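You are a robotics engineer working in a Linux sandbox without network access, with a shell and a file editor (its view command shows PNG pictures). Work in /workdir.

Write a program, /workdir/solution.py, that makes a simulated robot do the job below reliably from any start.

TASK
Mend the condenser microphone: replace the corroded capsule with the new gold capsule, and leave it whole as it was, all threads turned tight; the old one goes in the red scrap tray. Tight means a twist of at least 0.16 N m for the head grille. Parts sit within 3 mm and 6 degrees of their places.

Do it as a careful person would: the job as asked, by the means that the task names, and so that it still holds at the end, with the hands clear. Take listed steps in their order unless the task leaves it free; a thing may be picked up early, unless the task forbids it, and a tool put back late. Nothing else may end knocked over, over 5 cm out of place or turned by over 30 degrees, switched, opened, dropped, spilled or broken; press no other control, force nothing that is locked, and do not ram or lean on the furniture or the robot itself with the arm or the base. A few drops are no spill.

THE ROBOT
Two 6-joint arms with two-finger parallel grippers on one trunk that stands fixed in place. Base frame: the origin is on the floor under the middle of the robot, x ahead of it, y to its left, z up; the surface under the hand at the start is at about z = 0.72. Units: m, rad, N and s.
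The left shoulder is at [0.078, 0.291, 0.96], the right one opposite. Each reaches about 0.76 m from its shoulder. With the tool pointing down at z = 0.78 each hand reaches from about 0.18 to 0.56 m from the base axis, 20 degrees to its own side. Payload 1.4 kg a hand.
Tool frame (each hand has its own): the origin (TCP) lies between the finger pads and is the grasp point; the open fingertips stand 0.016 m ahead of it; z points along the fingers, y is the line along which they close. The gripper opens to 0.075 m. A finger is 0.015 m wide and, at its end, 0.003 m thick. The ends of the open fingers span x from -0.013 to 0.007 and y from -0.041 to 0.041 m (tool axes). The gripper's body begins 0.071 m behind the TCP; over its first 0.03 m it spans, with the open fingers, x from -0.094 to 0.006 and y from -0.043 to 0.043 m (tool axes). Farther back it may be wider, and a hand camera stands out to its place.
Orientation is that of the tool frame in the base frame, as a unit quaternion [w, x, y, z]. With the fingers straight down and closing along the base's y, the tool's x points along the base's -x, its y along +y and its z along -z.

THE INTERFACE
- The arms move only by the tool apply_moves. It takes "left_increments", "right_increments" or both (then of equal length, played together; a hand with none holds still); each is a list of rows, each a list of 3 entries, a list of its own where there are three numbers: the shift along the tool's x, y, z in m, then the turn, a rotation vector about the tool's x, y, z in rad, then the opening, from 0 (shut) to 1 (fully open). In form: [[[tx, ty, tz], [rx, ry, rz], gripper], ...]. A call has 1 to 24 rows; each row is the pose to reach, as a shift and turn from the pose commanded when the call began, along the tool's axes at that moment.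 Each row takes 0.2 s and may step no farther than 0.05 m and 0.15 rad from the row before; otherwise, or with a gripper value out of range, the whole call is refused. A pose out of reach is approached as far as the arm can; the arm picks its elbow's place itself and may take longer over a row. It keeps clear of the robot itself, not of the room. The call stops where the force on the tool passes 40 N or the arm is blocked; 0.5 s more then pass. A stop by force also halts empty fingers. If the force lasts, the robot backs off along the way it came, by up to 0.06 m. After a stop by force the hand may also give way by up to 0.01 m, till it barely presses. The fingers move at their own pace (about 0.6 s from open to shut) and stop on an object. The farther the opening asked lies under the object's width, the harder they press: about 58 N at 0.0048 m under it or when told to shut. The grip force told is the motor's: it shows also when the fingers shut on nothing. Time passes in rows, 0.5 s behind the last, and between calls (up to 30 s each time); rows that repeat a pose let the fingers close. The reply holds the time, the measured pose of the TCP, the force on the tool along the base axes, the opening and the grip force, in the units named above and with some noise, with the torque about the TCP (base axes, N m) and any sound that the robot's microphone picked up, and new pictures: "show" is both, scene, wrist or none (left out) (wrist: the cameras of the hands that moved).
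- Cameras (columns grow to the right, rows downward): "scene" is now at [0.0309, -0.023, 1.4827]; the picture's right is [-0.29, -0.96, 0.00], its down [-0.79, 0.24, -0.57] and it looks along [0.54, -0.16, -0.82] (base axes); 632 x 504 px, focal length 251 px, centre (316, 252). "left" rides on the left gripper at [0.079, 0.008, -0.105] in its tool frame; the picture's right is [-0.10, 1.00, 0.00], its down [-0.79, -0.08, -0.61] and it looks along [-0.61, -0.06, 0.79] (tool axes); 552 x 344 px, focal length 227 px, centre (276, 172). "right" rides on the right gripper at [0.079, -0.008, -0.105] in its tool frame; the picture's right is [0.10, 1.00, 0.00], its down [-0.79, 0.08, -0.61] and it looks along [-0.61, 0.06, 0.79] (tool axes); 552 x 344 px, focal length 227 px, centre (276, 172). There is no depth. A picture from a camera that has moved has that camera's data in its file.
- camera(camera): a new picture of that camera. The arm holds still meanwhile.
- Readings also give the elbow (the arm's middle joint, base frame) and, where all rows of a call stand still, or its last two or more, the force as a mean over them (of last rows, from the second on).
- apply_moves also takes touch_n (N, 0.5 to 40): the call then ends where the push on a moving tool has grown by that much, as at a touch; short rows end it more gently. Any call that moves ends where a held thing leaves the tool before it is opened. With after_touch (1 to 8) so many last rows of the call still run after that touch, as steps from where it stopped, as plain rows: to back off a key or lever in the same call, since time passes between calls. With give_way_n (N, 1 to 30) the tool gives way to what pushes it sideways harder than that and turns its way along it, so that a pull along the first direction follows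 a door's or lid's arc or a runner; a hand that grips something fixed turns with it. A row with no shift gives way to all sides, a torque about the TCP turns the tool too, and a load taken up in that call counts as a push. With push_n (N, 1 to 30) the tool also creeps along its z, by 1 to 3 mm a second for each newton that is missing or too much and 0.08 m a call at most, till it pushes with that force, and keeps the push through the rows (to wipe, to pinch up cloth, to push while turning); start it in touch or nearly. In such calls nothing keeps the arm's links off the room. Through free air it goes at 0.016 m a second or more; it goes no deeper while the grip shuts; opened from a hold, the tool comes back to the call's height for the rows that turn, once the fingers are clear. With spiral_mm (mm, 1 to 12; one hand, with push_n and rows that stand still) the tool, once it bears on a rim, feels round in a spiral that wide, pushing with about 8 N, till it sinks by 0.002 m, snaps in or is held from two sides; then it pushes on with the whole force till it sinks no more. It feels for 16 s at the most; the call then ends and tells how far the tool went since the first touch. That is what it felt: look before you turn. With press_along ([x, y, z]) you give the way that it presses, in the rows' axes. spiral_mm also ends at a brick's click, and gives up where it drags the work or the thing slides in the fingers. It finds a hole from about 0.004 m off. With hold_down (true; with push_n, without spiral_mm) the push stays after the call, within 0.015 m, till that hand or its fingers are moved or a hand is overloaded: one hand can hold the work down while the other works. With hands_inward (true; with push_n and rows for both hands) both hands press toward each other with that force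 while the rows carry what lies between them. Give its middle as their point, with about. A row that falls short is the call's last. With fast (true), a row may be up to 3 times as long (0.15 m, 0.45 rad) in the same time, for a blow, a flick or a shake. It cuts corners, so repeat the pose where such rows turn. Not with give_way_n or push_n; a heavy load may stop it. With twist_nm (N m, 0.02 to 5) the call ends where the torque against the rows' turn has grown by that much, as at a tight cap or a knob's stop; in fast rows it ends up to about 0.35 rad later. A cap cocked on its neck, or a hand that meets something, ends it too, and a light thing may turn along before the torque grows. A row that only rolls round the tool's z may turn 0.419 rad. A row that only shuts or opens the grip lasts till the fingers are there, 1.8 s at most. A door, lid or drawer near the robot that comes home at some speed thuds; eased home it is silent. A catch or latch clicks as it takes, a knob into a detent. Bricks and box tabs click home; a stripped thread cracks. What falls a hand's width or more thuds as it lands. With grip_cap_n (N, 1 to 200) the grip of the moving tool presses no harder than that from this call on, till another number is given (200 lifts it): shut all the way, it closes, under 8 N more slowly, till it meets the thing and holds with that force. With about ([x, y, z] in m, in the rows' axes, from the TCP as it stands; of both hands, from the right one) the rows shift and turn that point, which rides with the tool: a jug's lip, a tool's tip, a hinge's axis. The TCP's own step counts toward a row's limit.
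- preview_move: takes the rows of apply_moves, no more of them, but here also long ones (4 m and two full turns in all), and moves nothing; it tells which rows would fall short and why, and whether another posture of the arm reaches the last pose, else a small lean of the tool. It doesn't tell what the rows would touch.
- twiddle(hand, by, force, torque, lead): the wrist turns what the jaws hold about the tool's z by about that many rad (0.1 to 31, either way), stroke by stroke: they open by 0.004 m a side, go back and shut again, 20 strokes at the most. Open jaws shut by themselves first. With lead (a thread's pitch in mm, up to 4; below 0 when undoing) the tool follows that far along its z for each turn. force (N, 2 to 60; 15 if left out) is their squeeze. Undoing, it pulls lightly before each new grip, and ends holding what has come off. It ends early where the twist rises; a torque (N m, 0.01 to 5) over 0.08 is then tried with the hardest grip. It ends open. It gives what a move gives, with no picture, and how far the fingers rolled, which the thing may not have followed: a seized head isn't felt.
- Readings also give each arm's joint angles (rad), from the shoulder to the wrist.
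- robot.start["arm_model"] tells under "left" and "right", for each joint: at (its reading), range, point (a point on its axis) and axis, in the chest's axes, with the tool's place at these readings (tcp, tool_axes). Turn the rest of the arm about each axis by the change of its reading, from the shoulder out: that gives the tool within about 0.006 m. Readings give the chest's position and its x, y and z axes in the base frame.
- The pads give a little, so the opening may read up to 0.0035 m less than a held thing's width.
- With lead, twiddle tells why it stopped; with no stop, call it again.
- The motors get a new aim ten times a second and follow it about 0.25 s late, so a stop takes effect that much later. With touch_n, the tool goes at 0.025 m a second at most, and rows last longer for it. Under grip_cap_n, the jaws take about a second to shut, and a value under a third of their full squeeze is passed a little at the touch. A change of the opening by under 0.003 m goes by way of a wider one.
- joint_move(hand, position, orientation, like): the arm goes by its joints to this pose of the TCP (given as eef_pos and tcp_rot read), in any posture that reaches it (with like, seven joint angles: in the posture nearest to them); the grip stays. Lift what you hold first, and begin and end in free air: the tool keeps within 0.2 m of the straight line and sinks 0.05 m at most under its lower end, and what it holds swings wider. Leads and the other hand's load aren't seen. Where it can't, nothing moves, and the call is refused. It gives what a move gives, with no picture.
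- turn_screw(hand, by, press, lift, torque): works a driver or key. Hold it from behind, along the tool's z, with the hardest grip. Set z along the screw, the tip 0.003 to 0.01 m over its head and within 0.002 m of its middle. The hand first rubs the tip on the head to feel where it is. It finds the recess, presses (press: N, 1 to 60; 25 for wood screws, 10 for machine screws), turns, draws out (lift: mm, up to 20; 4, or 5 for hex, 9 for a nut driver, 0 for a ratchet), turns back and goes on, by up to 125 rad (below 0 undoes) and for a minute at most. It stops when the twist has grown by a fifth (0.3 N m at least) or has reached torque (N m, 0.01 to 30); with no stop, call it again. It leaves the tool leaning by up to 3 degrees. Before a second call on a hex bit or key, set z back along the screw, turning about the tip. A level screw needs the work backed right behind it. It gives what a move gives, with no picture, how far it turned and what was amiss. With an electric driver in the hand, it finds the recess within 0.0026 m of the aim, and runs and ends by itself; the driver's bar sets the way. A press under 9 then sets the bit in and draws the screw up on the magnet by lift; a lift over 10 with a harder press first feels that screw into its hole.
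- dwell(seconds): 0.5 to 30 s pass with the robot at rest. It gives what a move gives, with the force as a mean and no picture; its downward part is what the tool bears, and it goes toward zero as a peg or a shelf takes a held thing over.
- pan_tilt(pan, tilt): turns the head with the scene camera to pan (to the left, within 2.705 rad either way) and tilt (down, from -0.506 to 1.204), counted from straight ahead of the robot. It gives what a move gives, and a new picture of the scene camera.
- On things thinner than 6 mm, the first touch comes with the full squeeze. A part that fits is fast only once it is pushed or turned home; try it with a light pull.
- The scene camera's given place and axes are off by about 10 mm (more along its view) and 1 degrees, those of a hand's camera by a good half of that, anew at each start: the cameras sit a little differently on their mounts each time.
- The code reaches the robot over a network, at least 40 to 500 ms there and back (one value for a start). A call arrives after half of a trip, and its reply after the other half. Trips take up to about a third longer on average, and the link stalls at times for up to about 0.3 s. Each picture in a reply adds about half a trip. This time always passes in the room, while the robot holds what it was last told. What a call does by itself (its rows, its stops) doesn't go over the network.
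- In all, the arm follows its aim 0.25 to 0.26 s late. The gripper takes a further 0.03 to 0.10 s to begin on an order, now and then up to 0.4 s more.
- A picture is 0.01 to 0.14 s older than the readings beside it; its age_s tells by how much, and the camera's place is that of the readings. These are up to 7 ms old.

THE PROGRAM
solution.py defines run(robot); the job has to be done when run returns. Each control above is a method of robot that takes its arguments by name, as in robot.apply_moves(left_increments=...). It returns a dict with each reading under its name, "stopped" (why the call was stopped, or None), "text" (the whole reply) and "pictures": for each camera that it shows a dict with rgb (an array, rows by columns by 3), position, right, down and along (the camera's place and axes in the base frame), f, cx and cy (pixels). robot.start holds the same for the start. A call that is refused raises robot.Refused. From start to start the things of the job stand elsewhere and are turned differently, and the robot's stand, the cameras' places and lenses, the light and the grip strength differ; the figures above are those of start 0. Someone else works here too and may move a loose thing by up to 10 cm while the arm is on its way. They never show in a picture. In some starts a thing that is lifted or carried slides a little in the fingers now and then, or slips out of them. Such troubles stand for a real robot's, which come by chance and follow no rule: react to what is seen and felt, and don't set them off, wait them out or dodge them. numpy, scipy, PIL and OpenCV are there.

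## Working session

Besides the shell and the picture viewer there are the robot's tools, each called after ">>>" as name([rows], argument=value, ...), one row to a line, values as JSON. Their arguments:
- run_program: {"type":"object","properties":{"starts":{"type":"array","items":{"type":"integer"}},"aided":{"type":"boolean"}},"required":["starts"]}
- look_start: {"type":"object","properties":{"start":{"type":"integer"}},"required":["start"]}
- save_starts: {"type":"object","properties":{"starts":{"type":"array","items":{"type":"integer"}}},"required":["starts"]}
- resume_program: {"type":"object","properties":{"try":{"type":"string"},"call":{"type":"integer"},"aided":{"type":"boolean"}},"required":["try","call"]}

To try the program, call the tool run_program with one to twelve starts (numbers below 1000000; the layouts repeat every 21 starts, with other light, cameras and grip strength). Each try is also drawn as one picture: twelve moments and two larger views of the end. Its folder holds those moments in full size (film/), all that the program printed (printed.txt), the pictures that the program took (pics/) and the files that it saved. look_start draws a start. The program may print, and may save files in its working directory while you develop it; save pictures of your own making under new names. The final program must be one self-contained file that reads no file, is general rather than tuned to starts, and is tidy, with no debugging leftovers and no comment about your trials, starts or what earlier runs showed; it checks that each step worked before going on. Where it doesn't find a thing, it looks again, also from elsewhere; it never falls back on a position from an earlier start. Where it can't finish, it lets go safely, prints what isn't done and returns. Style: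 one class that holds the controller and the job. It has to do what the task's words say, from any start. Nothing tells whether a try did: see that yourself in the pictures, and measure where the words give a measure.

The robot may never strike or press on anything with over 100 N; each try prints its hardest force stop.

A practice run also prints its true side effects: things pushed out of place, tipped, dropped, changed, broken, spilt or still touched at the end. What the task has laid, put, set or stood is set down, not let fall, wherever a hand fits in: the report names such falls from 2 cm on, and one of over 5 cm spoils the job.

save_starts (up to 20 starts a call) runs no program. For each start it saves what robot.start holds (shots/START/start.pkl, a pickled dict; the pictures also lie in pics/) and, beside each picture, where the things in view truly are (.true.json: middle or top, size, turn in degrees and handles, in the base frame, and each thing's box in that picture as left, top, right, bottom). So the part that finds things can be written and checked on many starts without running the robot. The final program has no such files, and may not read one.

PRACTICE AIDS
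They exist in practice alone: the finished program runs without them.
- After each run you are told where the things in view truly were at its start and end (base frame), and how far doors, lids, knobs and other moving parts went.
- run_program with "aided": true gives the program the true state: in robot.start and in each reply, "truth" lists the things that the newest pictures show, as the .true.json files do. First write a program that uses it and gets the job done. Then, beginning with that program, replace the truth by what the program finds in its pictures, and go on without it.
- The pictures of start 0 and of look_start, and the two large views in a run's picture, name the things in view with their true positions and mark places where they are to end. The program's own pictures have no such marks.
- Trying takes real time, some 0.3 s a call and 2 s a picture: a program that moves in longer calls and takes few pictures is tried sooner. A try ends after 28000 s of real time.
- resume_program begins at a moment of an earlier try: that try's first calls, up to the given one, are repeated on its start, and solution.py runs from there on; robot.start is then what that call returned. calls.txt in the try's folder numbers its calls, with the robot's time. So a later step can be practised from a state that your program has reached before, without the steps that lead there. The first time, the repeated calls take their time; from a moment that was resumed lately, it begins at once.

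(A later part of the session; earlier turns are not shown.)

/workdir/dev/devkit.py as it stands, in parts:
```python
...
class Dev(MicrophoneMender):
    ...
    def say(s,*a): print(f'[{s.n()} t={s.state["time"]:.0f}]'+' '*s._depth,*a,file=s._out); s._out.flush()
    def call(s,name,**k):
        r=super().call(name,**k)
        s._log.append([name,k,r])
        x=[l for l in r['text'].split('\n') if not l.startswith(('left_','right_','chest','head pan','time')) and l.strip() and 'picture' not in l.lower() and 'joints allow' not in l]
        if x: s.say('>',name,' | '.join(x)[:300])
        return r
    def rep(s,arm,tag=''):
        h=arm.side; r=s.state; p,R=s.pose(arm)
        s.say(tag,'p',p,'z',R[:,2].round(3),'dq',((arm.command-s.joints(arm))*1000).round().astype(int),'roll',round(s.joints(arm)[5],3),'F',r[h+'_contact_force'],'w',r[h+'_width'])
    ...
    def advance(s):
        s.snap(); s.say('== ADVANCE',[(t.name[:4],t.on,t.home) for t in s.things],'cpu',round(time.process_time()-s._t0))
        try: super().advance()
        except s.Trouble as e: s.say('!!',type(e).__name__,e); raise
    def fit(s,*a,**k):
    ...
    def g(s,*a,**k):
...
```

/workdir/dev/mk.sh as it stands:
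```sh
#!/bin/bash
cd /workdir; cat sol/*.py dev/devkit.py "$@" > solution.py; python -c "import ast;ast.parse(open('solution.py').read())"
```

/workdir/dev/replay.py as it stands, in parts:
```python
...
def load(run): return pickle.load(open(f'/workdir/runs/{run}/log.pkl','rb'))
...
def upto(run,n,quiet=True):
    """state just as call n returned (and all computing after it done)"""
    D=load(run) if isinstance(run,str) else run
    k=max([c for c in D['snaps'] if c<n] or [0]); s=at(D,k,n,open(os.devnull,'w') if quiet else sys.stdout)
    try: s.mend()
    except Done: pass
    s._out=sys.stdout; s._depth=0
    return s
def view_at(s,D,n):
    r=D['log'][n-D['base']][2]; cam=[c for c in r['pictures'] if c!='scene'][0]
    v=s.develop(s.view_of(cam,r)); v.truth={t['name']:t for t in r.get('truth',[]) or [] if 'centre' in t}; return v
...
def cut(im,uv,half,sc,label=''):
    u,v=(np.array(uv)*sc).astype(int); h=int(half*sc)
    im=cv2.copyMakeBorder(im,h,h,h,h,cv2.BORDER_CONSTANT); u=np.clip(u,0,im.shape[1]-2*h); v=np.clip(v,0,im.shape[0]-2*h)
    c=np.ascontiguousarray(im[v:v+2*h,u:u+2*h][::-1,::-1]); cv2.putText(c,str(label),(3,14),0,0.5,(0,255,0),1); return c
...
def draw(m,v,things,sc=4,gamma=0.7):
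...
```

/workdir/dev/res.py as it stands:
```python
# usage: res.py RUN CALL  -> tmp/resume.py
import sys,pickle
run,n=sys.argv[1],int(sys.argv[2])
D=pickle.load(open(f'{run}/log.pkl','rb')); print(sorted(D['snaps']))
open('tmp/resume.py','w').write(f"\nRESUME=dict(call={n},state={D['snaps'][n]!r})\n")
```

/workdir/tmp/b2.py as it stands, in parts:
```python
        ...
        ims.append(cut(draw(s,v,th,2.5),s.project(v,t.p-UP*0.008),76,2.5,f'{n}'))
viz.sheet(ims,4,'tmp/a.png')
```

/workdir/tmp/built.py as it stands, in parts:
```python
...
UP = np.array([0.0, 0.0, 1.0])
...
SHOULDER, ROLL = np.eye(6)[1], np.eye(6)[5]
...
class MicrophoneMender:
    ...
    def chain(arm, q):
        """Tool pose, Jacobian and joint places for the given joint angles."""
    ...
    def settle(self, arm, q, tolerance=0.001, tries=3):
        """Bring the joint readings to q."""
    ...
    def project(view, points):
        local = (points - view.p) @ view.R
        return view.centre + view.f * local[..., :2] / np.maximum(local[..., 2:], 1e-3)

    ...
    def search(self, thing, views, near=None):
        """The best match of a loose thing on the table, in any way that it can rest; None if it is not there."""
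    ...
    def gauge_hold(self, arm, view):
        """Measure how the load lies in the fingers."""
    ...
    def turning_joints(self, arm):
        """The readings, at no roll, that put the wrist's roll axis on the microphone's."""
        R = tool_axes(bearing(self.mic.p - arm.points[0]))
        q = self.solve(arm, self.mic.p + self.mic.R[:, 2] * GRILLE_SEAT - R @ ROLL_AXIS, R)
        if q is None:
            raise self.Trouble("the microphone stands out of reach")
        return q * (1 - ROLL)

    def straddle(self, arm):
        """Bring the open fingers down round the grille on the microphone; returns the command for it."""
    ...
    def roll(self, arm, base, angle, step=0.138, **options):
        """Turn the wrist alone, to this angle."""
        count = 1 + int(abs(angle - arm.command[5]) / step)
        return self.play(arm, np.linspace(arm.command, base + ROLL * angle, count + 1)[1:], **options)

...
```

```bash
cd /workdir; awk '/ADVANCE/{f=1} f{print; n++} n>85{exit}' runs/022_start15/dev.txt | cut -c1-220
```

```text
[14 t=41] == ADVANCE [('micr', 'table', False), ('gril', 'thread', False), ('corr', 'mic', False), ('gold', 'table', False)] cpu 9
[14 t=41] unscrew
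[14 t=41]  straddle left
[15 t=55]   go  0.075   p [0.5173 0.1921 0.9117] z [ 0.171 -0.059 -0.983] dq [  6  35 -38  13  19  10] roll -0.01 F [-6.8, 2.4, -1.0] w 0.0751
[16 t=55]   badge yaw -103.4
[16 t=55]   track microphone True sup 0.80 moved [-1.  -0.5  3.6] T[0.542, 0.181, 0.777] y-103.0 t0 d[15.6 -0.2 -5.5] yaw-0 tilt0.5
[17 t=58]   come_down  0.075    p [0.5162 0.1916 0.8451] z [ 0.017 -0.012 -1.   ] dq [  3  31 -41  19   8   6] roll -0.006 F [-0.4, 0.5, -0.3] w 0.0751
[18 t=59]   badge yaw -103.4
[18 t=59]   track microphone True sup 0.90 moved [-0.2 -0.3  2.1] T[0.542, 0.181, 0.777] y-103.0 t0 d[15.  -0.4 -3.4] yaw-0 tilt0.2
[19 t=64]   settle  miss [-0.1 -0.  -2.3]  p [0.5146 0.1915 0.8417] z [ 0.006  0.001 -1.   ] dq [ -1   7 -19   7  -2  -1] roll 0.001 F [-1.0, -0.1, -0.3] w 0.0751
[20 t=66]  roll  -1.9 0.4   p [0.583  0.2188 0.8489] z [ 0.026 -0.003 -1.   ] dq [ -1  -3  25  -8  -3 -94] roll -1.806 F [0.1, 0.0, 0.0] w 0.0751
[21 t=69]  grasp grille   p [0.5824 0.2185 0.8483] z [ 0.012  0.002 -1.   ] dq [  0   4  11 -14  -4  -8] roll -1.892 F [3.3, -0.4, 2.7] w 0.0485
[23 t=75]  roll  1.9   p [0.5611 0.1355 0.8499] z [ 0.015  0.    -1.   ] dq [ -3   1  25 -22  -4  43] roll 1.857 F [1.7, 0.6, 3.0] w 0.0477
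[25 t=79]  roll  -1.9 0.4   p [0.5772 0.2196 0.8455] z [ 0.009  0.003 -1.   ] dq [ -2  13 -17   1  -5 -97] roll -1.803 F [4.4, -1.2, 2.6] w 0.0747
[26 t=82]  grasp grille   p [0.5814 0.217  0.8459] z [ 0.013  0.003 -1.   ] dq [ -4  13 -17   5  -6 -10] roll -1.89 F [3.5, -0.8, 2.0] w 0.0496
[28 t=88]  roll  1.9   p [0.5607 0.1388 0.8453] z [ 0.011  0.016 -1.   ] dq [ -2  -3  16 -17 -18  43] roll 1.857 F [-2.9, 1.0, 1.6] w 0.0496
[30 t=92]  roll  -1.9 0.4   p [0.5825 0.2203 0.8484] z [ 0.018  0.014 -1.   ] dq [ -2   2  12 -11 -18 -36] roll -1.864 F [0.1, -0.4, 0.1] w 0.0751
[31 t=95]  grasp grille   p [0.5837 0.2198 0.8485] z [ 0.019  0.012 -1.   ] dq [ -1   2  12 -11 -16 -10] roll -1.89 F [-0.3, 0.1, 0.7] w 0.0488
[33 t=102]  roll  1.9   p [0.5609 0.1351 0.8484] z [ 0.02   0.004 -1.   ] dq [-5 12 -2 -2 -9 41] roll 1.859 F [4.3, -1.2, 2.6] w 0.0477
[35 t=106]  roll  -1.9 0.4   p [0.581  0.2184 0.8492] z [ 0.02   0.006 -1.   ] dq [ -4  -2  25 -16 -10 -92] roll -1.808 F [-2.6, 0.4, 0.1] w 0.0747
[36 t=108]  grasp grille   p [0.5824 0.2177 0.8491] z [ 0.013  0.009 -1.   ] dq [ -4   0  21 -21 -11  -9] roll -1.891 F [-2.0, -1.0, 0.1] w 0.0496
[38 t=115]  roll  1.9   p [0.5606 0.1399 0.8473] z [ 0.017  0.02  -1.   ] dq [ -1   9   2 -10 -23  46] roll 1.854 F [3.2, -0.5, 1.7] w 0.0496
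[40 t=119]  roll  -1.9 0.4   p [0.578  0.2216 0.8461] z [ 0.013  0.015 -1.   ] dq [ -2  14 -19   4 -18 -94] roll -1.806 F [3.2, -0.7, 0.6] w 0.0747
[41 t=121]  grasp grille   p [0.5834 0.2192 0.8465] z [ 0.019  0.01  -1.   ] dq [ -1   6  -2   1 -14 -14] roll -1.886 F [-2.8, 0.5, 0.8] w 0.0492
[43 t=128]  roll  1.9   p [0.5606 0.138  0.8458] z [ 0.01  0.01 -1.  ] dq [ -1  -3  17 -17 -13  45] roll 1.855 F [-2.4, 0.9, 1.6] w 0.0492
[45 t=132]  roll  -1.9 0.4   p [0.5793 0.2204 0.8477] z [ 0.015  0.01  -1.   ] dq [ -3   5   4  -8 -13 -94] roll -1.806 F [1.4, -0.8, 0.7] w 0.0751
[46 t=134]  grasp grille   p [0.5817 0.218  0.8476] z [ 0.016  0.011 -1.   ] dq [ -4  12 -10   0 -14 -12] roll -1.888 F [4.4, -0.5, 2.2] w 0.0492
[47 t=137]  roll  0.0   p [0.5168 0.1943 0.8465] z [ 0.017  0.009 -1.   ] dq [ -1  10  -5  -2 -13  42] roll -0.042 F [3.4, -0.3, 2.2] w 0.0492
[49 t=140]  comes_free   False p [0.5129 0.1943 0.8487] z [ 0.001  0.011 -1.   ] dq [  0   8   5 -26 -11  15] roll -0.015 F [1.1, 0.4, 4.0] w 0.0492
[50 t=144]  roll  1.9   p [0.5606 0.137  0.8487] z [ 0.01   0.002 -1.   ] dq [ -1   0  22 -23  -4  41] roll 1.859 F [-1.3, 0.2, 0.2] w 0.0492
[52 t=147]  roll  -1.9 0.4   p [0.5804 0.2207 0.8501] z [ 0.019  0.002 -1.   ] dq [  1   8   9 -10  -6 -89] roll -1.811 F [2.6, -0.9, 1.0] w 0.0751
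[53 t=150]  grasp grille   p [0.5823 0.2192 0.8484] z [ 0.014  0.003 -1.   ] dq [ 1 10 -2 -7 -6 -5] roll -1.895 F [3.5, -1.4, 3.2] w 0.0496
[54 t=153]  roll  0.0   p [0.5186 0.1932 0.8482] z [ 0.018  0.003 -1.   ] dq [  0  -5  32 -21  -7  40] roll -0.04 F [-3.0, 1.4, 1.6] w 0.0492
[56 t=156]   > apply_moves heard: pop
[56 t=156]  comes_free   False p [0.525  0.1902 0.8546] z [ 0.059 -0.005 -0.998] dq [-2 22 11 14 -9 11] roll -0.011 F [-3.1, 0.7, -0.7] w 0.0492
[57 t=160]  roll  1.9   p [0.5673 0.1366 0.8535] z [ 0.042 -0.001 -0.999] dq [ 0 12 16  2 -9 27] roll 1.873 F [-0.9, -1.1, 0.0] w 0.0492
[59 t=163]  roll  -1.9 0.4   p [0.5847 0.2191 0.8537] z [ 0.04   0.001 -0.999] dq [ -2   9  19  -1 -11 -96] roll -1.804 F [-0.9, 1.6, 0.9] w 0.0751
[60 t=166]  grasp grille   p [0.5895 0.2174 0.8531] z [ 0.048 -0.002 -0.999] dq [  0  14   7  16  -9 -12] roll -1.888 F [0.3, 0.0, 1.9] w 0.0496
[61 t=170]  roll  0.0   p [0.4958 0.196  0.858 ] z [-0.067  0.013 -0.998] dq [   0   17   11 -107    3   14] roll -0.014 F [-3.4, -0.3, 5.7] w 0.0059
[62 t=171]   > apply_moves stopped in row 1 (left hand): the held thing left the tool; the commanded pose is now the measured one
[62 t=171] !! Setback the left arm was stopped: stopped in row 1 (left hand): the held thing left the tool; the commanded pose is now the measured one
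[62 t=171] retreat
[64 t=175]  lift 0.0525 False   p [0.5048 0.1956 0.9054] z [ 0.041 -0.005 -0.999] dq [  1 -22  -4   2   0   0] roll -0.01 F [-3.3, 1.0, -1.6] w 0.0751
[64 t=175] == ADVANCE [('micr', 'table', False), ('gril', 'thread', False), ('corr', 'mic', False), ('gold', 'table', False)] cpu 10
[64 t=175] unscrew
[64 t=175]  straddle left
[65 t=176]   go  0.075   p [0.5154 0.1922 0.8947] z [ 0.12  -0.027 -0.992] dq [  0 -43  16 -18  -3   9] roll -0.009 F [6.1, -1.7, 0.2] w 0.0751
[66 t=177]   badge yaw -94.6
[66 t=177]   track microphone True sup 0.77 moved [ 0.6 -1.9  4.5] T[0.545, 0.178, 0.777] y-95.0 t0 d[13.2  0.6  1. ] yaw-0 tilt0.7
[67 t=180]   come_down  0.075    p [0.5208 0.1895 0.8508] z [ 0.022 -0.001 -1.   ] dq [ 0  7  8  0 -5  1] roll -0.001 F [-0.4, 0.6, 0.2] w 0.0751
[68 t=181]   badge yaw -94.4
[68 t=181]   track microphone True sup 0.79 moved [ 1.7 -1.1  1.1] T[0.545, 0.178, 0.777] y-95.0 t0 d[14.8 -0.4  2.1] yaw-0 tilt0.6
[71 t=196]   settle  miss [ 1.  -0.4  2.5]  p [0.5169 0.189  0.8424] z [-0.004  0.001 -1.   ] dq [ 0 -2  4  4  1  0] roll 0.0 F [-1.3, 0.2, -0.3] w 0.0751
[72 t=198]  roll  -1.9 0.4   p [0.5814 0.2165 0.8426] z [-0.007  0.003 -1.   ] dq [ -1 -35  71 -34   0 -95] roll -1.805 F [-2.3, 0.0, 0.5] w 0.0751
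[73 t=200]  grasp grille   p [0.5886 0.2137 0.8471] z [ 0.013 -0.003 -1.   ] dq [  0 -30  78 -25   1 -13] roll -1.887 F [2.5, -0.4, 2.3] w 0.0492
[75 t=207]  roll  1.9   p [0.5543 0.1297 0.8461] z [-0.02  -0.006 -1.   ] dq [ -7  -2  19 -25  11  81] roll 1.819 F [0.4, 0.0, 3.9] w 0.0451
[77 t=211]  roll  -1.9 0.4   p [0.5784 0.2126 0.8406] z [-0.025 -0.002 -1.   ] dq [ -5 -20  35 -29   9 -34] roll -1.866 F [-4.0, 1.2, -0.5] w 0.0751
[78 t=214]  grasp grille   p [0.5746 0.2156 0.8411] z [-0.04   0.007 -0.999] dq [ -2  -6   9 -34   4  -8] roll -1.892 F [-4.7, 0.3, 0.0] w 0.0503
[80 t=220]  roll  1.9   p [0.5566 0.1289 0.8417] z [-0.013 -0.011 -1.   ] dq [-7  2 -9  7 14 74] roll 1.826 F [-1.4, 0.6, 3.2] w 0.0488
[82 t=224]  roll  -1.9 0.4   p [0.5792 0.2115 0.8408] z [-0.013 -0.009 -1.   ] dq [ -6  -5   7  -2  13 -57] roll -1.843 F [-2.6, 0.2, -0.7] w 0.0747
[83 t=227]  grasp grille   p [0.5801 0.2114 0.841 ] z [-0.019 -0.006 -1.   ] dq [ -5 -11  19 -15  11 -10] roll -1.89 F [-2.7, -0.8, -0.1] w 0.0492
[85 t=233]  roll  1.9   p [0.5573 0.1307 0.8408] z [-0.011 -0.003 -1.   ] dq [-6 -1 -4  5  6 78] roll 1.822 F [-0.5, -0.5, 0.4] w 0.0488
[87 t=237]  roll  -1.9 0.4   p [0.5786 0.2147 0.8414] z [-0.004 -0.001 -1.   ] dq [ -4  10 -22  18   3 -95] roll -1.805 F [-0.1, -0.1, 0.0] w 0.0751
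[88 t=240]  grasp grille   p [0.5804 0.2134 0.8413] z [-0.009  0.001 -1.   ] dq [ -4  13 -28  17   2 -10] roll -1.89 F [0.9, 0.6, 0.6] w 0.0488
[90 t=246]  roll  1.9   p [0.5566 0.1316 0.8408] z [-0.011  0.001 -1.   ] dq [ -6   2 -11   7   2  82] roll 1.818 F [0.0, 0.4, 0.1] w 0.0485
[92 t=250]  roll  -1.9 0.4   p [0.5777 0.2146 0.8399] z [-0.014  0.004 -1.   ] dq [ -5  13 -35  17   1 -52] roll -1.848 F [2.3, -0.7, 0.5] w 0.0747
[93 t=253]  grasp grille   p [0.5799 0.2138 0.84  ] z [-0.017  0.007 -1.   ] dq [ -5  -6   3  -6  -2 -12] roll -1.888 F [-2.8, 0.5, -0.4] w 0.0496
[95 t=260]  roll  1.9   p [0.5571 0.1286 0.8403] z [-0.009 -0.008 -1.   ] dq [ -8   1 -11  13  11  80] roll 1.82 F [-1.1, 0.0, 0.9] w 0.0492
[97 t=263]  roll  -1.9 0.4   p [0.5828 0.2125 0.8428] z [ 0.002 -0.009 -1.   ] dq [ -4  -2   8   9   9 -52] roll -1.848 F [0.9, -0.7, -0.3] w 0.0751
[98 t=266]  grasp grille   p [0.5846 0.2117 0.8428] z [-0.002 -0.007 -1.   ] dq [ -4 -20  43 -13   8 -15] roll -1.885 F [-1.7, -0.2, 0.2] w 0.0485
[99 t=269]  roll  0.0   p [0.5169 0.1914 0.8437] z [-0.006  0.008 -1.   ] dq [-4 -5 14 -7 -6 73] roll -0.073 F [-1.6, 1.6, -1.2] w 0.0485
[101 t=272]  comes_free   False p [0.5171 0.1883 0.8456] z [ 0.002  0.006 -1.   ] dq [-4  4  5  1 -5 12] roll -0.012 F [4.7, -0.8, 0.0] w 0.0485
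[102 t=275]  roll  1.9   p [0.557  0.1395 0.8415] z [-0.019  0.02  -1.   ] dq [  4 -10  19 -23 -14  79] roll 1.821 F [-1.4, 1.7, 5.4] w 0.0485
[104 t=279]  roll  -1.9 0.4   p [0.5781 0.2221 0.8436] z [-0.014  0.02  -1.   ] dq [  4  -7  17 -18 -15 -92] roll -1.808 F [0.8, -0.4, 0.1] w 0.0751
[105 t=282]  grasp grille   p [0.5777 0.2216 0.8434] z [-0.025  0.025 -0.999] dq [  3  -1   5 -24 -17 -15] roll -1.885 F [0.6, 1.5, 0.6] w 0.0496
[106 t=285]  roll  0.0   p [0.5087 0.1879 0.8451] z [-0.041 -0.011 -0.999] dq [ -7  -3  10 -34  21  84] roll -0.084 F [-0.1, 0.8, 1.4] w 0.0496
[108 t=288]  comes_free   False p [0.5126 0.1841 0.8489] z [-0.014 -0.013 -1.   ] dq [ -7   8   9 -18  17  10] roll -0.01 F [-1.8, 0.8, 1.9] w 0.0496
[109 t=291]  roll  1.9   p [0.5606 0.132  0.8475] z [-0.005 -0.007 -1.   ] dq [-2  4 12 -9  8 27] roll 1.873 F [-0.9, -0.1, 0.8] w 0.0496
[111 t=295]  roll  -1.9 0.4   p [0.582  0.2137 0.8499] z [ 0.005 -0.007 -1.   ] dq [ -4 -15  60 -28   6 -97] roll -1.803 F [-0.1, -0.3, -0.1] w 0.0747
[112 t=298]  grasp grille   p [0.5864 0.2116 0.8485] z [ 0.014 -0.009 -1.   ] dq [ -4  -1  26   0   6 -12] roll -1.888 F [0.1, 0.5, 1.9] w 0.0477
[113 t=302]   > apply_moves stopped in row 14 (left hand): the held thing left the tool; the commanded pose is now the measured one
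[113 t=302] !! Setback the left arm was stopped: stopped in row 14 (left hand): the held thing left the tool; the commanded pose is now the measured one
[113 t=302] retreat
[115 t=306]  lift 0.06 False   p [0.5216 0.193  0.8984] z [ 0.083 -0.001 -0.997] dq [  0 -35   8 -10   2   0] roll -0.021 F [-1.8, -0.1, -1.4] w 0.0751
[116 t=307]  lift 0.0129 True   p [0.5155 0.1943 0.9012] z [ 0.123 -0.011 -0.992] dq [  0 -18  -4  -9   2   0] roll -0.021 F [-3.3, 1.6, -2.2] w 0.0751
[116 t=307] == ADVANCE [('micr', 'table', False), ('gril', 'thread', False), ('corr', 'mic', False), ('gold', 'table', False)] cpu 11
```

```bash
cd /workdir; cat > tmp/c2.py <<'EOF'
import re,glob,sys,numpy as np
np.set_printoptions(precision=1,suppress=True,linewidth=200)
for f in sorted(glob.glob(sys.argv[1])):
    rows={}
    for l in open(f):
        m=re.match(r'\[(\d+) t=\d+\]\s+(hold|track|rider) (\w+)',l)
        d=re.search(r' d\[([^\]]*)\]',l)
        if m and d and 'False' not in l: rows.setdefault(int(m[1]),{})[(m[2],m[3])]=(np.array(d[1].split(),float),re.search(r'sup ([\d.]+)',l)[1],re.search(r'T\[([^\]]*)\]',l)[1])
    print(f); k=0
    for n,r in rows.items():
        if ('track','microphone') in r and k<14:
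            b=r[('track','microphone')]
            for key,v in r.items():
                if key[0]=='hold': k+=1; print('  ',n,key[1],'rel err',v[0]-b[0],'mic',b[0],'sup',v[1],b[1],'z',v[2].split()[-1])
EOF
python tmp/c2.py 'runs/02[012]_*/dev.txt'
```

```text
runs/020_start0/dev.txt
   51 grille rel err [ 5.9 -2.7 -5.7] mic [ 9.7  3.  -1.7] sup 0.71 0.71 z 0.935
   132 gold rel err [ 2.4  0.5 -3. ] mic [ 9.1  2.7 -0.1] sup 0.83 0.93 z 0.897
   135 gold rel err [ 2.1  0.1 -1.3] mic [10.6  3.2 -1.6] sup 0.77 0.93 z 0.866
   142 gold rel err [ 2.6  0.1 -2.4] mic [ 9.6  3.3 -0.9] sup 0.90 0.90 z 0.851
   158 grille rel err [ 4.2 -0.6 -4.3] mic [9.3 3.1 1.6] sup 0.59 0.64 z 0.938
   161 grille rel err [ 2.5  0.1 -1.7] mic [ 9.9  3.  -0.7] sup 0.56 0.89 z 0.868
   163 grille rel err [ 1.8  0.1 -1.8] mic [10.   1.9 -1.2] sup 0.64 0.80 z 0.867
   169 grille rel err [ 2.6 -0.4 -1.3] mic [ 9.8  2.3 -1.6] sup 0.61 0.92 z 0.858
runs/020_start10/dev.txt
   52 grille rel err [ 8.2 -0.1 -6.1] mic [-1.6 -8.7 -5. ] sup 0.70 0.75 z 0.93
runs/020_start3/dev.txt
   52 grille rel err [ 4.5 -0.8 -4.5] mic [-2.1  3.5 -1.6] sup 0.69 0.71 z 0.933
runs/020_start5/dev.txt
   52 grille rel err [ 3.5 -0.7 -2.8] mic [-18.7 -14.3   4.7] sup 0.85 0.73 z 0.942
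   115 gold rel err [ 1.9  0.5 -2. ] mic [-18.6 -11.    5.5] sup 0.93 0.92 z 0.909
   118 gold rel err [ 1.  -0.3 -0.6] mic [-19.6 -11.8   4. ] sup 0.93 0.88 z 0.864
   124 gold rel err [ 0.8 -0.3 -0.1] mic [-19.2 -11.4   2.2] sup 0.88 0.89 z 0.856
   128 gold rel err [0.3 0.3 0.6] mic [-18.4 -11.3   3.3] sup 0.89 0.89 z 0.861
   130 gold rel err [0.3 0.  0.7] mic [-18.2 -11.1   3.9] sup 0.92 0.90 z 0.862
   133 gold rel err [ 0.5 -0.6  0.2] mic [-18.1 -10.8   4. ] sup 0.89 0.90 z 0.863
   140 gold rel err [ 1.  -0.1 -0.6] mic [-19.1 -10.6   2.6] sup 0.88 0.87 z 0.858
   144 gold rel err [-0.4 -0.2  0.8] mic [-18.  -10.3   3.5] sup 0.92 0.89 z 0.861
   146 gold rel err [0.7 0.4 0.4] mic [-18.5 -10.8   3.7] sup 0.92 0.90 z 0.864
   149 gold rel err [-0.4 -0.6  0.9] mic [-18.3 -10.9   3.5] sup 0.91 0.89 z 0.86
   155 gold rel err [ 0.9 -0.7 -0.4] mic [-19.2 -11.3   2.5] sup 0.89 0.88 z 0.854
   169 grille rel err [1.1 1.3 0.4] mic [-21.5 -14.3   4.1] sup 0.60 0.88 z 0.94
   173 grille rel err [-0.4  1.8  2.2] mic [-20.5 -14.5   3.5] sup 0.50 0.83 z 0.857
runs/021_start0/dev.txt
runs/021_start10/dev.txt
runs/021_start5/dev.txt
runs/022_start10/dev.txt
   52 grille rel err [ 4.4  0.7 -1.9] mic [ 0.1 -8.5 -6.6] sup 0.71 0.74 z 0.926
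   93 gold rel err [ 5.2 -0.3 -2. ] mic [  0.4 -10.5  -6.8] sup 0.94 0.85 z 0.906
   96 gold rel err [ 3.7  0.1 -0.5] mic [ 1.2 -9.3 -7.4] sup 0.90 0.84 z 0.867
   117 grille rel err [ 4.7  0.9 -1.1] mic [ 0.3 -6.2 -6. ] sup 0.79 0.88 z 0.939
   121 grille rel err [ 3.2  0.5 -1.3] mic [ 0.3 -7.5 -4.9] sup 0.73 0.81 z 0.867
   125 grille rel err [ 4.7  0.7 -2.7] mic [-1.2 -7.7 -4.4] sup 0.78 0.87 z 0.858
runs/022_start14/dev.txt
   51 grille rel err [ 4.4 -0.4 -4.2] mic [-15.3  -4.7   1.8] sup 0.67 0.62 z 0.938
   87 gold rel err [ 1.6  0.3 -0.7] mic [-14.2  -5.8   0.8] sup 0.80 0.90 z 0.905
   91 gold rel err [-0.1  2.6  1.5] mic [-14.9  -6.3   0.6] sup 0.77 0.58 z 0.864
   93 gold rel err [ 1.2 -1.4  0.9] mic [-14.8  -5.6   0.8] sup 0.80 0.52 z 0.866
   95 gold rel err [ 1.6 -2.   1.3] mic [-14.6  -5.7   0.9] sup 0.81 0.53 z 0.864
   116 gold rel err [ 2.9  0.1 -0.5] mic [-12.8  -2.8  -0.6] sup 0.89 0.91 z 0.904
   119 gold rel err [ 2.6  0.7 -2.1] mic [-13.5  -3.6   0.3] sup 0.86 0.90 z 0.867
   137 grille rel err [ 2.1  1.4 -0.4] mic [-15.1  -7.1   0.6] sup 0.71 0.76 z 0.934
   140 grille rel err [0.  0.4 0.4] mic [-14.2  -6.5   0.4] sup 0.79 0.78 z 0.865
   145 grille rel err [ 1.2  0.3 -0.9] mic [-15.6  -5.8   0.8] sup 0.81 0.86 z 0.856
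   704 grille rel err [ 4.4  0.1 -2.6] mic [-14.8  -5.3  -0.4] sup 0.75 0.60 z 0.934
   706 grille rel err [ 3.  -0.3 -1.1] mic [-14.1  -5.5  -0.7] sup 0.82 0.77 z 0.931
   710 grille rel err [ 1.5  0.1 -0.5] mic [-14.4  -5.7  -0.3] sup 0.77 0.84 z 0.869
   712 grille rel err [1.5 0.2 0. ] mic [-14.4  -5.1  -0.5] sup 0.78 0.81 z 0.87
runs/022_start15/dev.txt
runs/022_start3/dev.txt
   52 grille rel err [ 4.3 -0.7 -3.8] mic [-1.1  2.6 -1.9] sup 0.77 0.71 z 0.932
   91 gold rel err [0.8 1.2 0. ] mic [-0.5  0.  -2.9] sup 0.83 0.67 z 0.907
   95 gold rel err [ 2.2  0.5 -1.4] mic [ 0.2  2.  -2.4] sup 0.74 0.78 z 0.862
   120 grille rel err [ 1.4  0.3 -0.9] mic [-0.4  4.9 -1.7] sup 0.59 0.89 z 0.942
   124 grille rel err [-0.6 -0.1  0.6] mic [ 0.1  4.4 -2.6] sup 0.60 0.86 z 0.868
   129 grille rel err [ 0.1 -0.8  0.9] mic [-0.7  3.3 -3.6] sup 0.71 0.89 z 0.856
```

```bash
cd /workdir; cat dev/viz.py; cat > tmp/c3.py <<'EOF'
import sys; sys.path.insert(0,'dev')
from replay import *
D=load('022_start10'); ims=[]
for n in (121,125):
    s=upto(D,n); v=view_at(s,D,n); L=s.left; s.gauge_hold(L,v)
    im=draw(s,v,[v.load[0],s.mic,s.gold],sc=5)
    ims.append(cut(im,s.project(v,s.mic.p+UP*0.09),85,5,n))
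cv2.imwrite('tmp/a.png',np.hstack(ims))
EOF
python tmp/c3.py
```

```text
import numpy as np, cv2, pickle
from scipy.spatial.transform import Rotation as Rot
def camR(p): return np.array([p['right'],p['down'],p['along']]).T
def proj(p,X,pos=None,R=None):
    pos=p['position'] if pos is None else pos; R=camR(p) if R is None else R
    c=(np.asarray(X)-pos)@R
    return np.stack([p['cx']+p['f']*c[...,0]/c[...,2],p['cy']+p['f']*c[...,1]/c[...,2]],-1)
def ring(c,r,n=60,ax=(0,0,1)):
    ax=np.array(ax,float); u=np.cross(ax,[0.3,0.1,0.9]); u/=np.linalg.norm(u); v=np.cross(ax,u)
    t=np.linspace(0,2*np.pi,n); return np.array(c)+r*(np.outer(np.cos(t),u)+np.outer(np.sin(t),v))
def canvas(p,sc): return cv2.resize(np.ascontiguousarray(p['rgb'][...,::-1]),None,fx=sc,fy=sc,interpolation=cv2.INTER_CUBIC)
def line(im,uv,sc,col=(0,255,0)): cv2.polylines(im,[np.round((uv*sc-0.5)*16).astype(np.int32)],False,col,1,cv2.LINE_AA,4)
def dots(im,uv,sc,col=(0,255,0),r=1):
    for u in uv:
        if np.all(np.abs(u)<5000): cv2.circle(im,tuple(np.round((u*sc-0.5)*16).astype(int)),int(r*16),col,-1,cv2.LINE_AA,4)
def sheet(ims,cols,out):
    h=max(i.shape[0] for i in ims);w=max(i.shape[1] for i in ims)
    W=np.zeros((h*((len(ims)+cols-1)//cols),w*cols,3),np.uint8)
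    for i,im in enumerate(ims): W[h*(i//cols):h*(i//cols)+im.shape[0],w*(i%cols):w*(i%cols)+im.shape[1]]=im
    cv2.imwrite(out,W)
def pics(run,cam=None):
    L=pickle.load(open(f'{run}/log.pkl','rb'))
    return [(i,c,p,r) for i,(n,k,r) in enumerate(L) for c,p in (r.get('pictures') or {}).items() if cam is None or c in cam]
[121 t=319] hold grille sup 0.73 [-7.7 -0.1  2.4] up [-0.289 -0.004 -0.957] T[0.539, 0.226, 0.867] y8.0 t2 d[ 3.5 -7.  -6.2] yaw22 tilt0.8
[125 t=332] hold grille sup 0.78 [-8.1 -0.1  2.8] up [-0.29  -0.005 -0.957] T[0.538, 0.226, 0.858] y8.0 t1 d[ 3.5 -7.  -7.1] yaw22 tilt0.3
```

View /workdir/tmp/a.png

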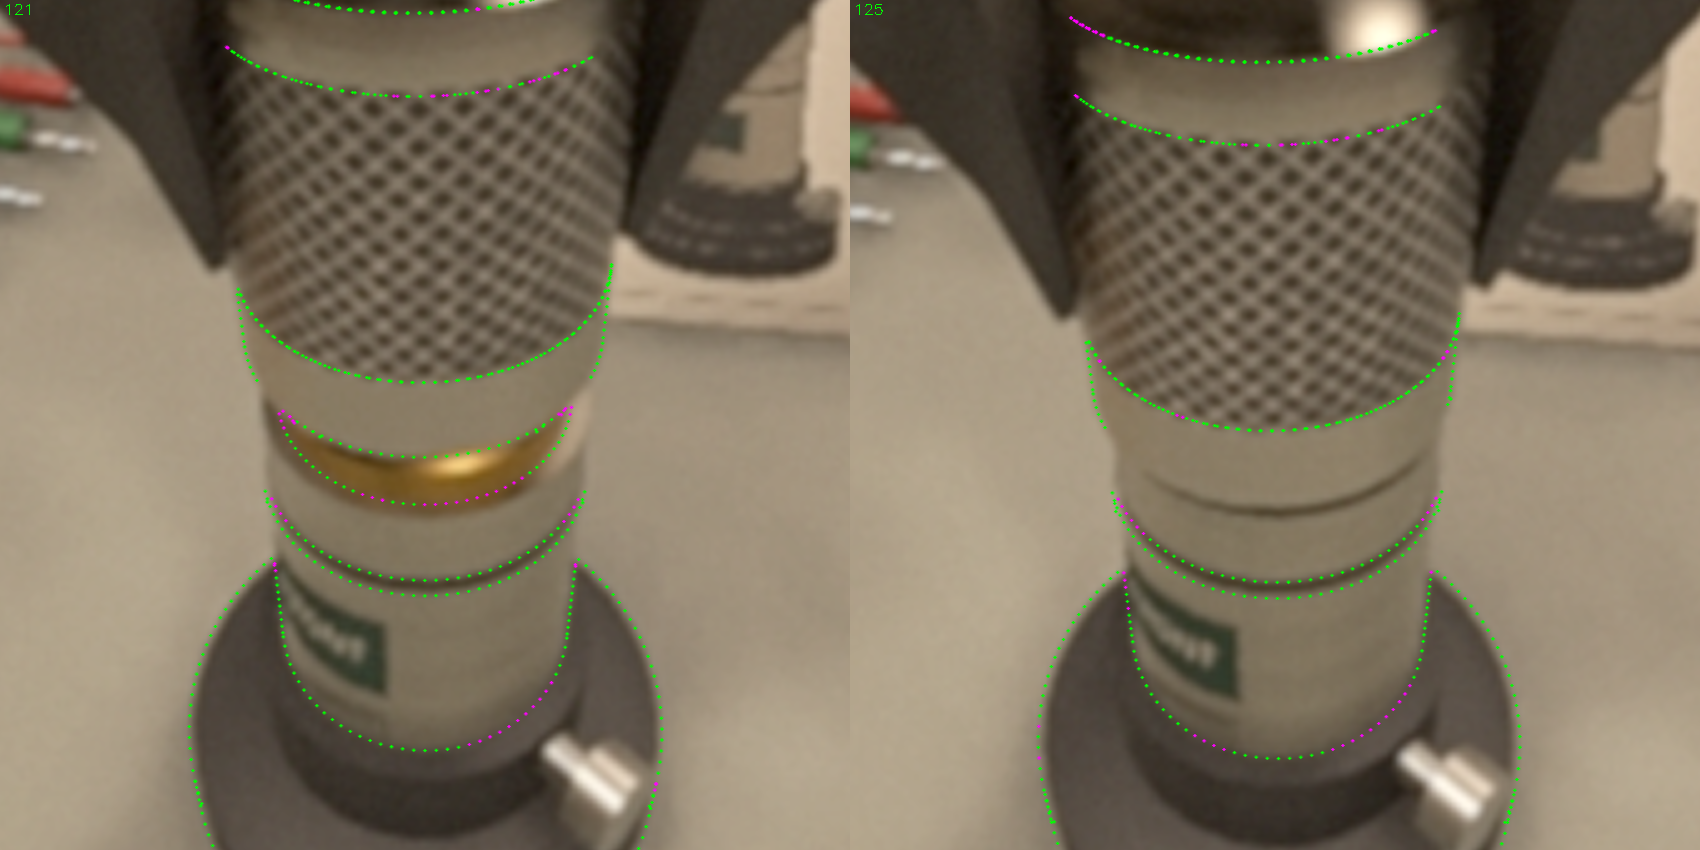

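```bash
cd /workdir; python - <<'EOF'
s=open('dev/devkit.py').read()
s=s.replace("""        r=super().call(name,**k)
""","""        if s.state['time']>globals().get('CAP',1000) or s.__dict__.get('_setbacks',0)>globals().get('MAXSET',4): raise RuntimeError('dev cap')
        r=super().call(name,**k)
""")
s=s.replace("""except s.Trouble as e: s.say('!!',type(e).__name__,e); raise""","""except s.Trouble as e: s.say('!!',type(e).__name__,e); s._setbacks=s.__dict__.get('_setbacks',0)+1; raise""")
open('dev/devkit.py','w').write(s)
EOF
cat > dev/x10.py <<'EOF'
def experiment(s):
    arm=s.left
    base=s.straddle(arm)
    s.say('base',base)
    def about(angle,step,**k):
        d=angle-arm.command[5]; n=1+int(abs(d)/step)
        p,R,J,pl=s.chain(arm,arm.command)
        ax=R.T@J[3:,5]; pt=R.T@(pl[5]-p); pt=pt-ax*(pt@ax)
        for i0 in range(0,n,24):
            rows=[[[0,0,0],(ax*d*(i+1-i0)/n).tolist(),1.0] for i in range(i0,min(n,i0+24))]
            s.call('apply_moves',left_increments=rows,about=pt.tolist(),**k)
        arm.command=base+ROLL*angle
        s.rep(arm,f'about {angle} {step} {k} pt {pt} ax {ax}')
    for a in (-1.9,1.9,0): s.roll(arm,base,a)
    s.settle(arm,s.turning_joints(arm)); base=arm.command*(1-ROLL)
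    for a in (-1.9,1.9,0): about(a,0.14)
    s.settle(arm,s.turning_joints(arm)); base=arm.command*(1-ROLL)
    try:
        for a in (-1.9,1.9,0): about(a,0.4)
    except s.robot.Refused as e: s.say('refused',e)
    for a in (-1.9,1.9,0): about(a,0.4,fast=True)
    s.settle(arm,s.turning_joints(arm)); base=arm.command*(1-ROLL)
    for a in (-1.9,1.9,0): s.roll(arm,base,a,0.25,fast=True)
EOF
python dev/res.py runs/022_start15 14 | cut -c1-100; dev/mk.sh tmp/resume.py dev/x10.py
```

```text
[14, 64, 116, 118, 162, 165, 202, 234, 237, 268, 271, 302, 305, 342, 380, 418, 450, 453, 490, 516, 5
```

>>> resume_program(try="022_start15", call=14, aided=true)

```text
start 15: the program ran to its end; ended at 127 s after 26 calls; force stops 0; side effects: none; picture: runs/023_start15/film.png
truly, at the start (base frame, m): microphone body middle [0.542, 0.181, 0.777], turned -103.0 degrees; gold capsule middle [0.567, 0.092, 0.744], turned -96.0 degrees; head grille middle [0.542, 0.181, 0.852], turned -103.0 degrees; red scrap tray top [0.56, -0.256, 0.724], turned -69.0 degrees; capsule holder middle [0.553, 0.293, 0.729], turned -91.0 degrees; red scrap tray middle [0.56, -0.256, 0.732], turned -69.0 degrees
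truly, at the end (base frame, m): microphone body middle [0.542, 0.181, 0.777], turned -103.0 degrees; gold capsule middle [0.567, 0.092, 0.744], turned -96.0 degrees; head grille middle [0.542, 0.181, 0.852], turned -103.0 degrees; red scrap tray top [0.56, -0.256, 0.724], turned -69.0 degrees; capsule holder middle [0.553, 0.293, 0.729], turned -91.0 degrees; yellow jack plug middle [0.708, 0.339, 0.727], turned 180.0 degrees; yellow jack plug middle [0.743, 0.339, 0.727], turned 180.0 degrees; green jack plug middle [0.775, 0.339, 0.727], turned 180.0 degrees; green jack plug middle [0.81, 0.339, 0.727], turned 180.0 degrees; microphone leaflet middle [0.847, 0.015, 0.853], turned -103.0 degrees; yellow session lead middle [0.725, 0.475, 0.723]; red jack plug middle [0.842, 0.339, 0.727], turned 180.0 degrees; red jack plug middle [0.877, 0.339, 0.727], turned 180.0 degrees; green session lead middle [0.792, 0.474, 0.723]; red scrap tray middle [0.56, -0.256, 0.732], turned -69.0 degrees
```

```bash
cd /workdir; cut -c1-230 runs/023_start15/dev.txt; python - <<'EOF'
import pickle,numpy as np
np.set_printoptions(precision=4,suppress=True,linewidth=200)
for st in (15,10,5):
    s=pickle.load(open(f'/workdir/shots/{st}/start.pkl','rb'))
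    m=s['arm_model']['left']; print(st,s['chest position']); print(np.array(m['point'])); print(np.array(m['range']).T, m['at'])
EOF
```

```text
[14 t=41] straddle left
[15 t=46]  go  0.075   p [0.5203 0.1916 0.9125] z [ 0.18  -0.061 -0.982] dq [  6  30 -26  16  19  10] roll -0.01 F [-7.5, 3.4, -2.4] w 0.0751
[16 t=46]  badge yaw -103.5
[16 t=46]  track microphone True sup 0.79 moved [-1.3 -0.3  3.7] T[0.542, 0.181, 0.777] y-103.0 t0 d[15.4 -0.1 -5.5] yaw0 tilt0.6
[17 t=49]  come_down  0.075    p [0.5176 0.1913 0.8474] z [ 0.024 -0.016 -1.   ] dq [  4  31 -32  17  10   6] roll -0.006 F [0.6, 0.0, 0.9] w 0.0751
[18 t=50]  badge yaw -103.5
[18 t=50]  track microphone True sup 0.90 moved [-0.2 -0.5  2.1] T[0.542, 0.181, 0.777] y-103.0 t0 d[14.8 -0.4 -3.3] yaw-0 tilt0.3
[19 t=55]  settle  miss [ 0.3 -0.  -1.8]  p [0.514  0.1915 0.8412] z [ 0.002 -0.002 -1.   ] dq [  0   4 -15   3   1   0] roll 0.0 F [-3.6, -0.2, -0.7] w 0.0751
[19 t=55] base [0.2353 1.1137 0.6489 1.42   1.567  0.    ]
[20 t=59] roll  -1.9   p [0.5802 0.2189 0.8417] z [ 0.006 -0.001 -1.   ] dq [  1   8 -23  10   0 -17] roll -1.883 F [0.1, -0.3, -0.4] w 0.0751
[22 t=66] roll  1.9   p [0.559  0.1365 0.8421] z [ 0.007 -0.003 -1.   ] dq [  0  10 -25  12   1  41] roll 1.859 F [0.8, 0.3, -0.3] w 0.0751
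[23 t=69] roll  0   p [0.5157 0.1889 0.8432] z [ 0.012 -0.004 -1.   ] dq [  0   4  -6   4   1 -40] roll 0.04 F [-1.3, 0.5, -1.0] w 0.0751
[26 t=84] settle  miss [ 0.2 -0.6 -0.6]  p [0.5141 0.1921 0.8401] z [-0.001 -0.003 -1.   ] dq [ 2  9 -9  1  3 -1] roll 0.001 F [-0.8, -0.7, -0.5] w 0.0751
[27 t=87] about -1.9 0.14 {} pt [-0.044  0.    -0.   ] ax [ 0. -0. -1.] p [0.5794 0.2185 0.8403] z [ 0.002 -0.001 -1.   ] dq [ -1   8  -5   1   0 -44] roll -1.856 F [-1.7, 0.3, -0.1] w 0.0751
[29 t=94] about 1.9 0.14 {} pt [-0.044  0.    -0.   ] ax [ 0. -0. -1.] p [0.5595 0.1363 0.8403] z [ 0.002 -0.003 -1.   ] dq [-1  6 -1  0  2 41] roll 1.859 F [-1.4, 0.9, 0.5] w 0.0751
[30 t=98] about 0 0.14 {} pt [-0.044  0.    -0.   ] ax [ 0. -0. -1.] p [0.5138 0.1899 0.84  ] z [ 0.001 -0.001 -1.   ] dq [  0  10 -10   3   0 -41] roll 0.041 F [1.1, -0.9, 0.4] w 0.0751
[32 t=107] settle  miss [-0.5  0.4 -1.6]  p [0.5148 0.1911 0.8411] z [ 0.002 -0.001 -1.   ] dq [ 0  5  9 -6  0  0] roll -0.001 F [-0.3, 0.7, 0.3] w 0.0751
[32 t=107] refused row 1 steps farther than a row can; nothing moved
[33 t=109] about -1.9 0.4 {'fast': True} pt [-0.044  0.    -0.   ] ax [ 0. -0. -1.] p [0.5776 0.2187 0.8412] z [ 0.003 -0.    -1.   ] dq [ -1   8   3  -2   0 -92] roll -1.808 F [1.0, 0.0, 0.7] w 0.0751
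[34 t=112] about 1.9 0.4 {'fast': True} pt [-0.044  0.    -0.   ] ax [ 0. -0. -1.] p [0.5612 0.1359 0.8411] z [ 0.001 -0.001 -1.   ] dq [  0  -8  33 -18   1  23] roll 1.877 F [-4.4, 1.7, -1.5] w 0.0751
[35 t=114] about 0 0.4 {'fast': True} pt [-0.044  0.    -0.   ] ax [ 0. -0. -1.] p [0.5139 0.1875 0.8408] z [ 0.001 -0.    -1.   ] dq [  0   5   8  -6   0 -87] roll 0.087 F [-1.1, 0.3, 0.9] w 0.0751
[36 t=118] settle  miss [-0.7  0.4  0.1]  p [0.515  0.1911 0.8394] z [ 0.002 -0.001 -1.   ] dq [ 0  4  9 -3  0  1] roll -0.001 F [-1.8, 0.8, -0.3] w 0.0751
[37 t=121] roll  -1.9 0.25   p [0.5797 0.2182 0.8393] z [ 0.004  0.001 -1.   ] dq [ -1  11  -8   7  -2 -39] roll -1.861 F [1.8, -0.5, 1.2] w 0.0751
[38 t=125] roll  1.9 0.25   p [0.559  0.1357 0.8394] z [ 0.001 -0.001 -1.   ] dq [-1 -3 21 -9  1 62] roll 1.838 F [-4.3, 0.8, -0.5] w 0.0751
[39 t=127] roll  0 0.25   p [0.5146 0.1882 0.839 ] z [ 0.002 -0.    -1.   ] dq [  0   1  12  -4   0 -63] roll 0.063 F [-2.8, 1.3, 0.6] w 0.0751
[39 t=127] END cpu 1
15 [0.0002, 0.0002, 0.9601]
[[ 0.06    0.3    -0.0409]
 [ 0.0795  0.2955  0.    ]
 [ 0.0795  0.2955  0.    ]
 [ 0.1208  0.2859  0.2606]
 [ 0.3659  0.229   0.2781]
 [ 0.4048  0.22    0.2044]
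 [ 0.3665  0.2287  0.1688]]
[[-2.5831 -1.5359  0.      0.0349 -1.5359  0.0349 -2.0595]
 [ 3.0194  2.0595  0.      3.0543  1.5359  3.1067  2.0595]] [0.22794, 0.16144, 0.0, 1.5797, 1.39469, 1.56643, 0.22183]
10 [-0.0, -0.0, 0.9599]
[[ 0.06    0.3    -0.0409]
 [ 0.08    0.2995  0.    ]
 [ 0.08    0.2995  0.    ]
 [ 0.0589  0.3     0.2632]
 [ 0.3064  0.2943  0.3115]
 [ 0.3469  0.2933  0.238 ]
 [ 0.3079  0.2946  0.2022]]
[[-2.5831 -1.5359  0.      0.0349 -1.5359  0.0349 -2.0595]
 [ 3.0194  2.0595  0.      3.0543  1.5359  3.1067  2.0595]] [0.02321, -0.07994, 0.0, 1.69803, 1.51041, 1.58057, 0.01815]
5 [-0.0, -0.0003, 0.9601]
[[ 0.06    0.3    -0.0409]
 [ 0.0774  0.2902  0.    ]
 [ 0.0774  0.2902  0.    ]
 [ 0.126   0.2631  0.2581]
 [ 0.3453  0.1405  0.2802]
 [ 0.3807  0.1208  0.2067]
 [ 0.3463  0.1393  0.1709]]
[[-2.5831 -1.5359  0.      0.0349 -1.5359  0.0349 -2.0595]
 [ 3.0194  2.0595  0.      3.0543  1.5359  3.1067  2.0595]] [0.50964, 0.21223, 0.0, 1.51093, 1.40551, 1.55474, 0.49445]
```

```bash
cd /workdir; python - <<'EOF'
import json,glob,numpy as np
for st in range(21):
    T={}
    for k in (st,st+21):
        for f in glob.glob(f'shots/{k}/pics/*.true.json'):
            d=json.load(open(f)); d=d if isinstance(d,list) else d.get('things',d)
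            for t in d:
                if 'centre' in t: T.setdefault(t['name'],t)
    m=T['microphone body']; c=np.array(m['centre']); g=T.get('gold capsule'); tr=T.get('red scrap tray')
    print(st,'mic',c[:2],'r %.3f'%np.hypot(c[0]-0.06,c[1]-0.3),'yaw',m['yaw'],'gold',g and g['centre'],g and g['yaw'],'tray',tr and tr['centre'][:2])
EOF
```

```text
0 mic [0.328 0.123] r 0.321 yaw -42.0 gold [0.444, 0.087, 0.744] -42.0 tray [0.437, -0.241]
1 mic [0.478 0.27 ] r 0.419 yaw -90.0 gold [0.591, 0.366, 0.744] 40.0 tray [0.469, -0.102]
2 mic [0.483 0.123] r 0.459 yaw -139.0 gold [0.451, 0.235, 0.744] 83.0 tray [0.396, -0.231]
3 mic [0.524 0.206] r 0.473 yaw -106.0 gold [0.536, 0.419, 0.744] -11.0 tray [0.536, 0.058]
4 mic [0.416 0.192] r 0.372 yaw -97.0 gold [0.588, 0.145, 0.744] 66.0 tray [0.518, -0.157]
5 mic [0.5   0.049] r 0.507 yaw -96.0 gold [0.478, -0.055, 0.744] -145.0 tray [0.479, -0.298]
6 mic [0.476 0.1  ] r 0.462 yaw -58.0 gold [0.655, 0.246, 0.744] 177.0 tray [0.546, -0.258]
7 mic [0.432 0.167] r 0.395 yaw -85.0 gold [0.524, 0.179, 0.744] -30.0 tray [0.45, -0.15]
8 mic [0.465 0.126] r 0.441 yaw -133.0 gold [0.445, -0.008, 0.744] 0.0 tray [0.441, -0.258]
9 mic [0.393 0.142] r 0.369 yaw -80.0 gold [0.466, 0.052, 0.744] -150.0 tray [0.446, -0.213]
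10 mic [0.541 0.224] r 0.487 yaw -118.0 gold [0.503, 0.437, 0.744] -11.0 tray [0.445, -0.143]
11 mic [0.519 0.148] r 0.484 yaw -58.0 gold [0.546, 0.269, 0.744] 46.0 tray [0.523, -0.172]
12 mic [0.431 0.137] r 0.405 yaw -145.0 gold [0.481, 0.398, 0.744] -38.0 tray [0.413, -0.152]
13 mic [0.494 0.219] r 0.441 yaw -44.0 gold [0.401, 0.371, 0.744] 33.0 tray [0.414, 0.034]
14 mic [0.323 0.179] r 0.289 yaw -76.0 gold [0.43, 0.209, 0.728] 180.0 tray [0.454, -0.015]
15 mic [0.542 0.181] r 0.496 yaw -103.0 gold [0.567, 0.092, 0.744] -96.0 tray [0.56, -0.256]
16 mic [0.512 0.148] r 0.477 yaw -99.0 gold [0.542, 0.435, 0.744] -80.0 tray [0.484, -0.108]
17 mic [0.499 0.104] r 0.481 yaw -47.0 gold [0.502, 0.306, 0.744] -51.0 tray [0.505, -0.162]
18 mic [0.5  0.27] r 0.441 yaw -61.0 gold [0.518, 0.128, 0.744] -14.0 tray None
19 mic [0.516 0.084] r 0.505 yaw -71.0 gold [0.358, 0.298, 0.744] 45.0 tray [0.5, -0.158]
20 mic [0.37  0.159] r 0.341 yaw -144.0 gold [0.472, 0.432, 0.744] 83.0 tray [0.496, -0.188]
```

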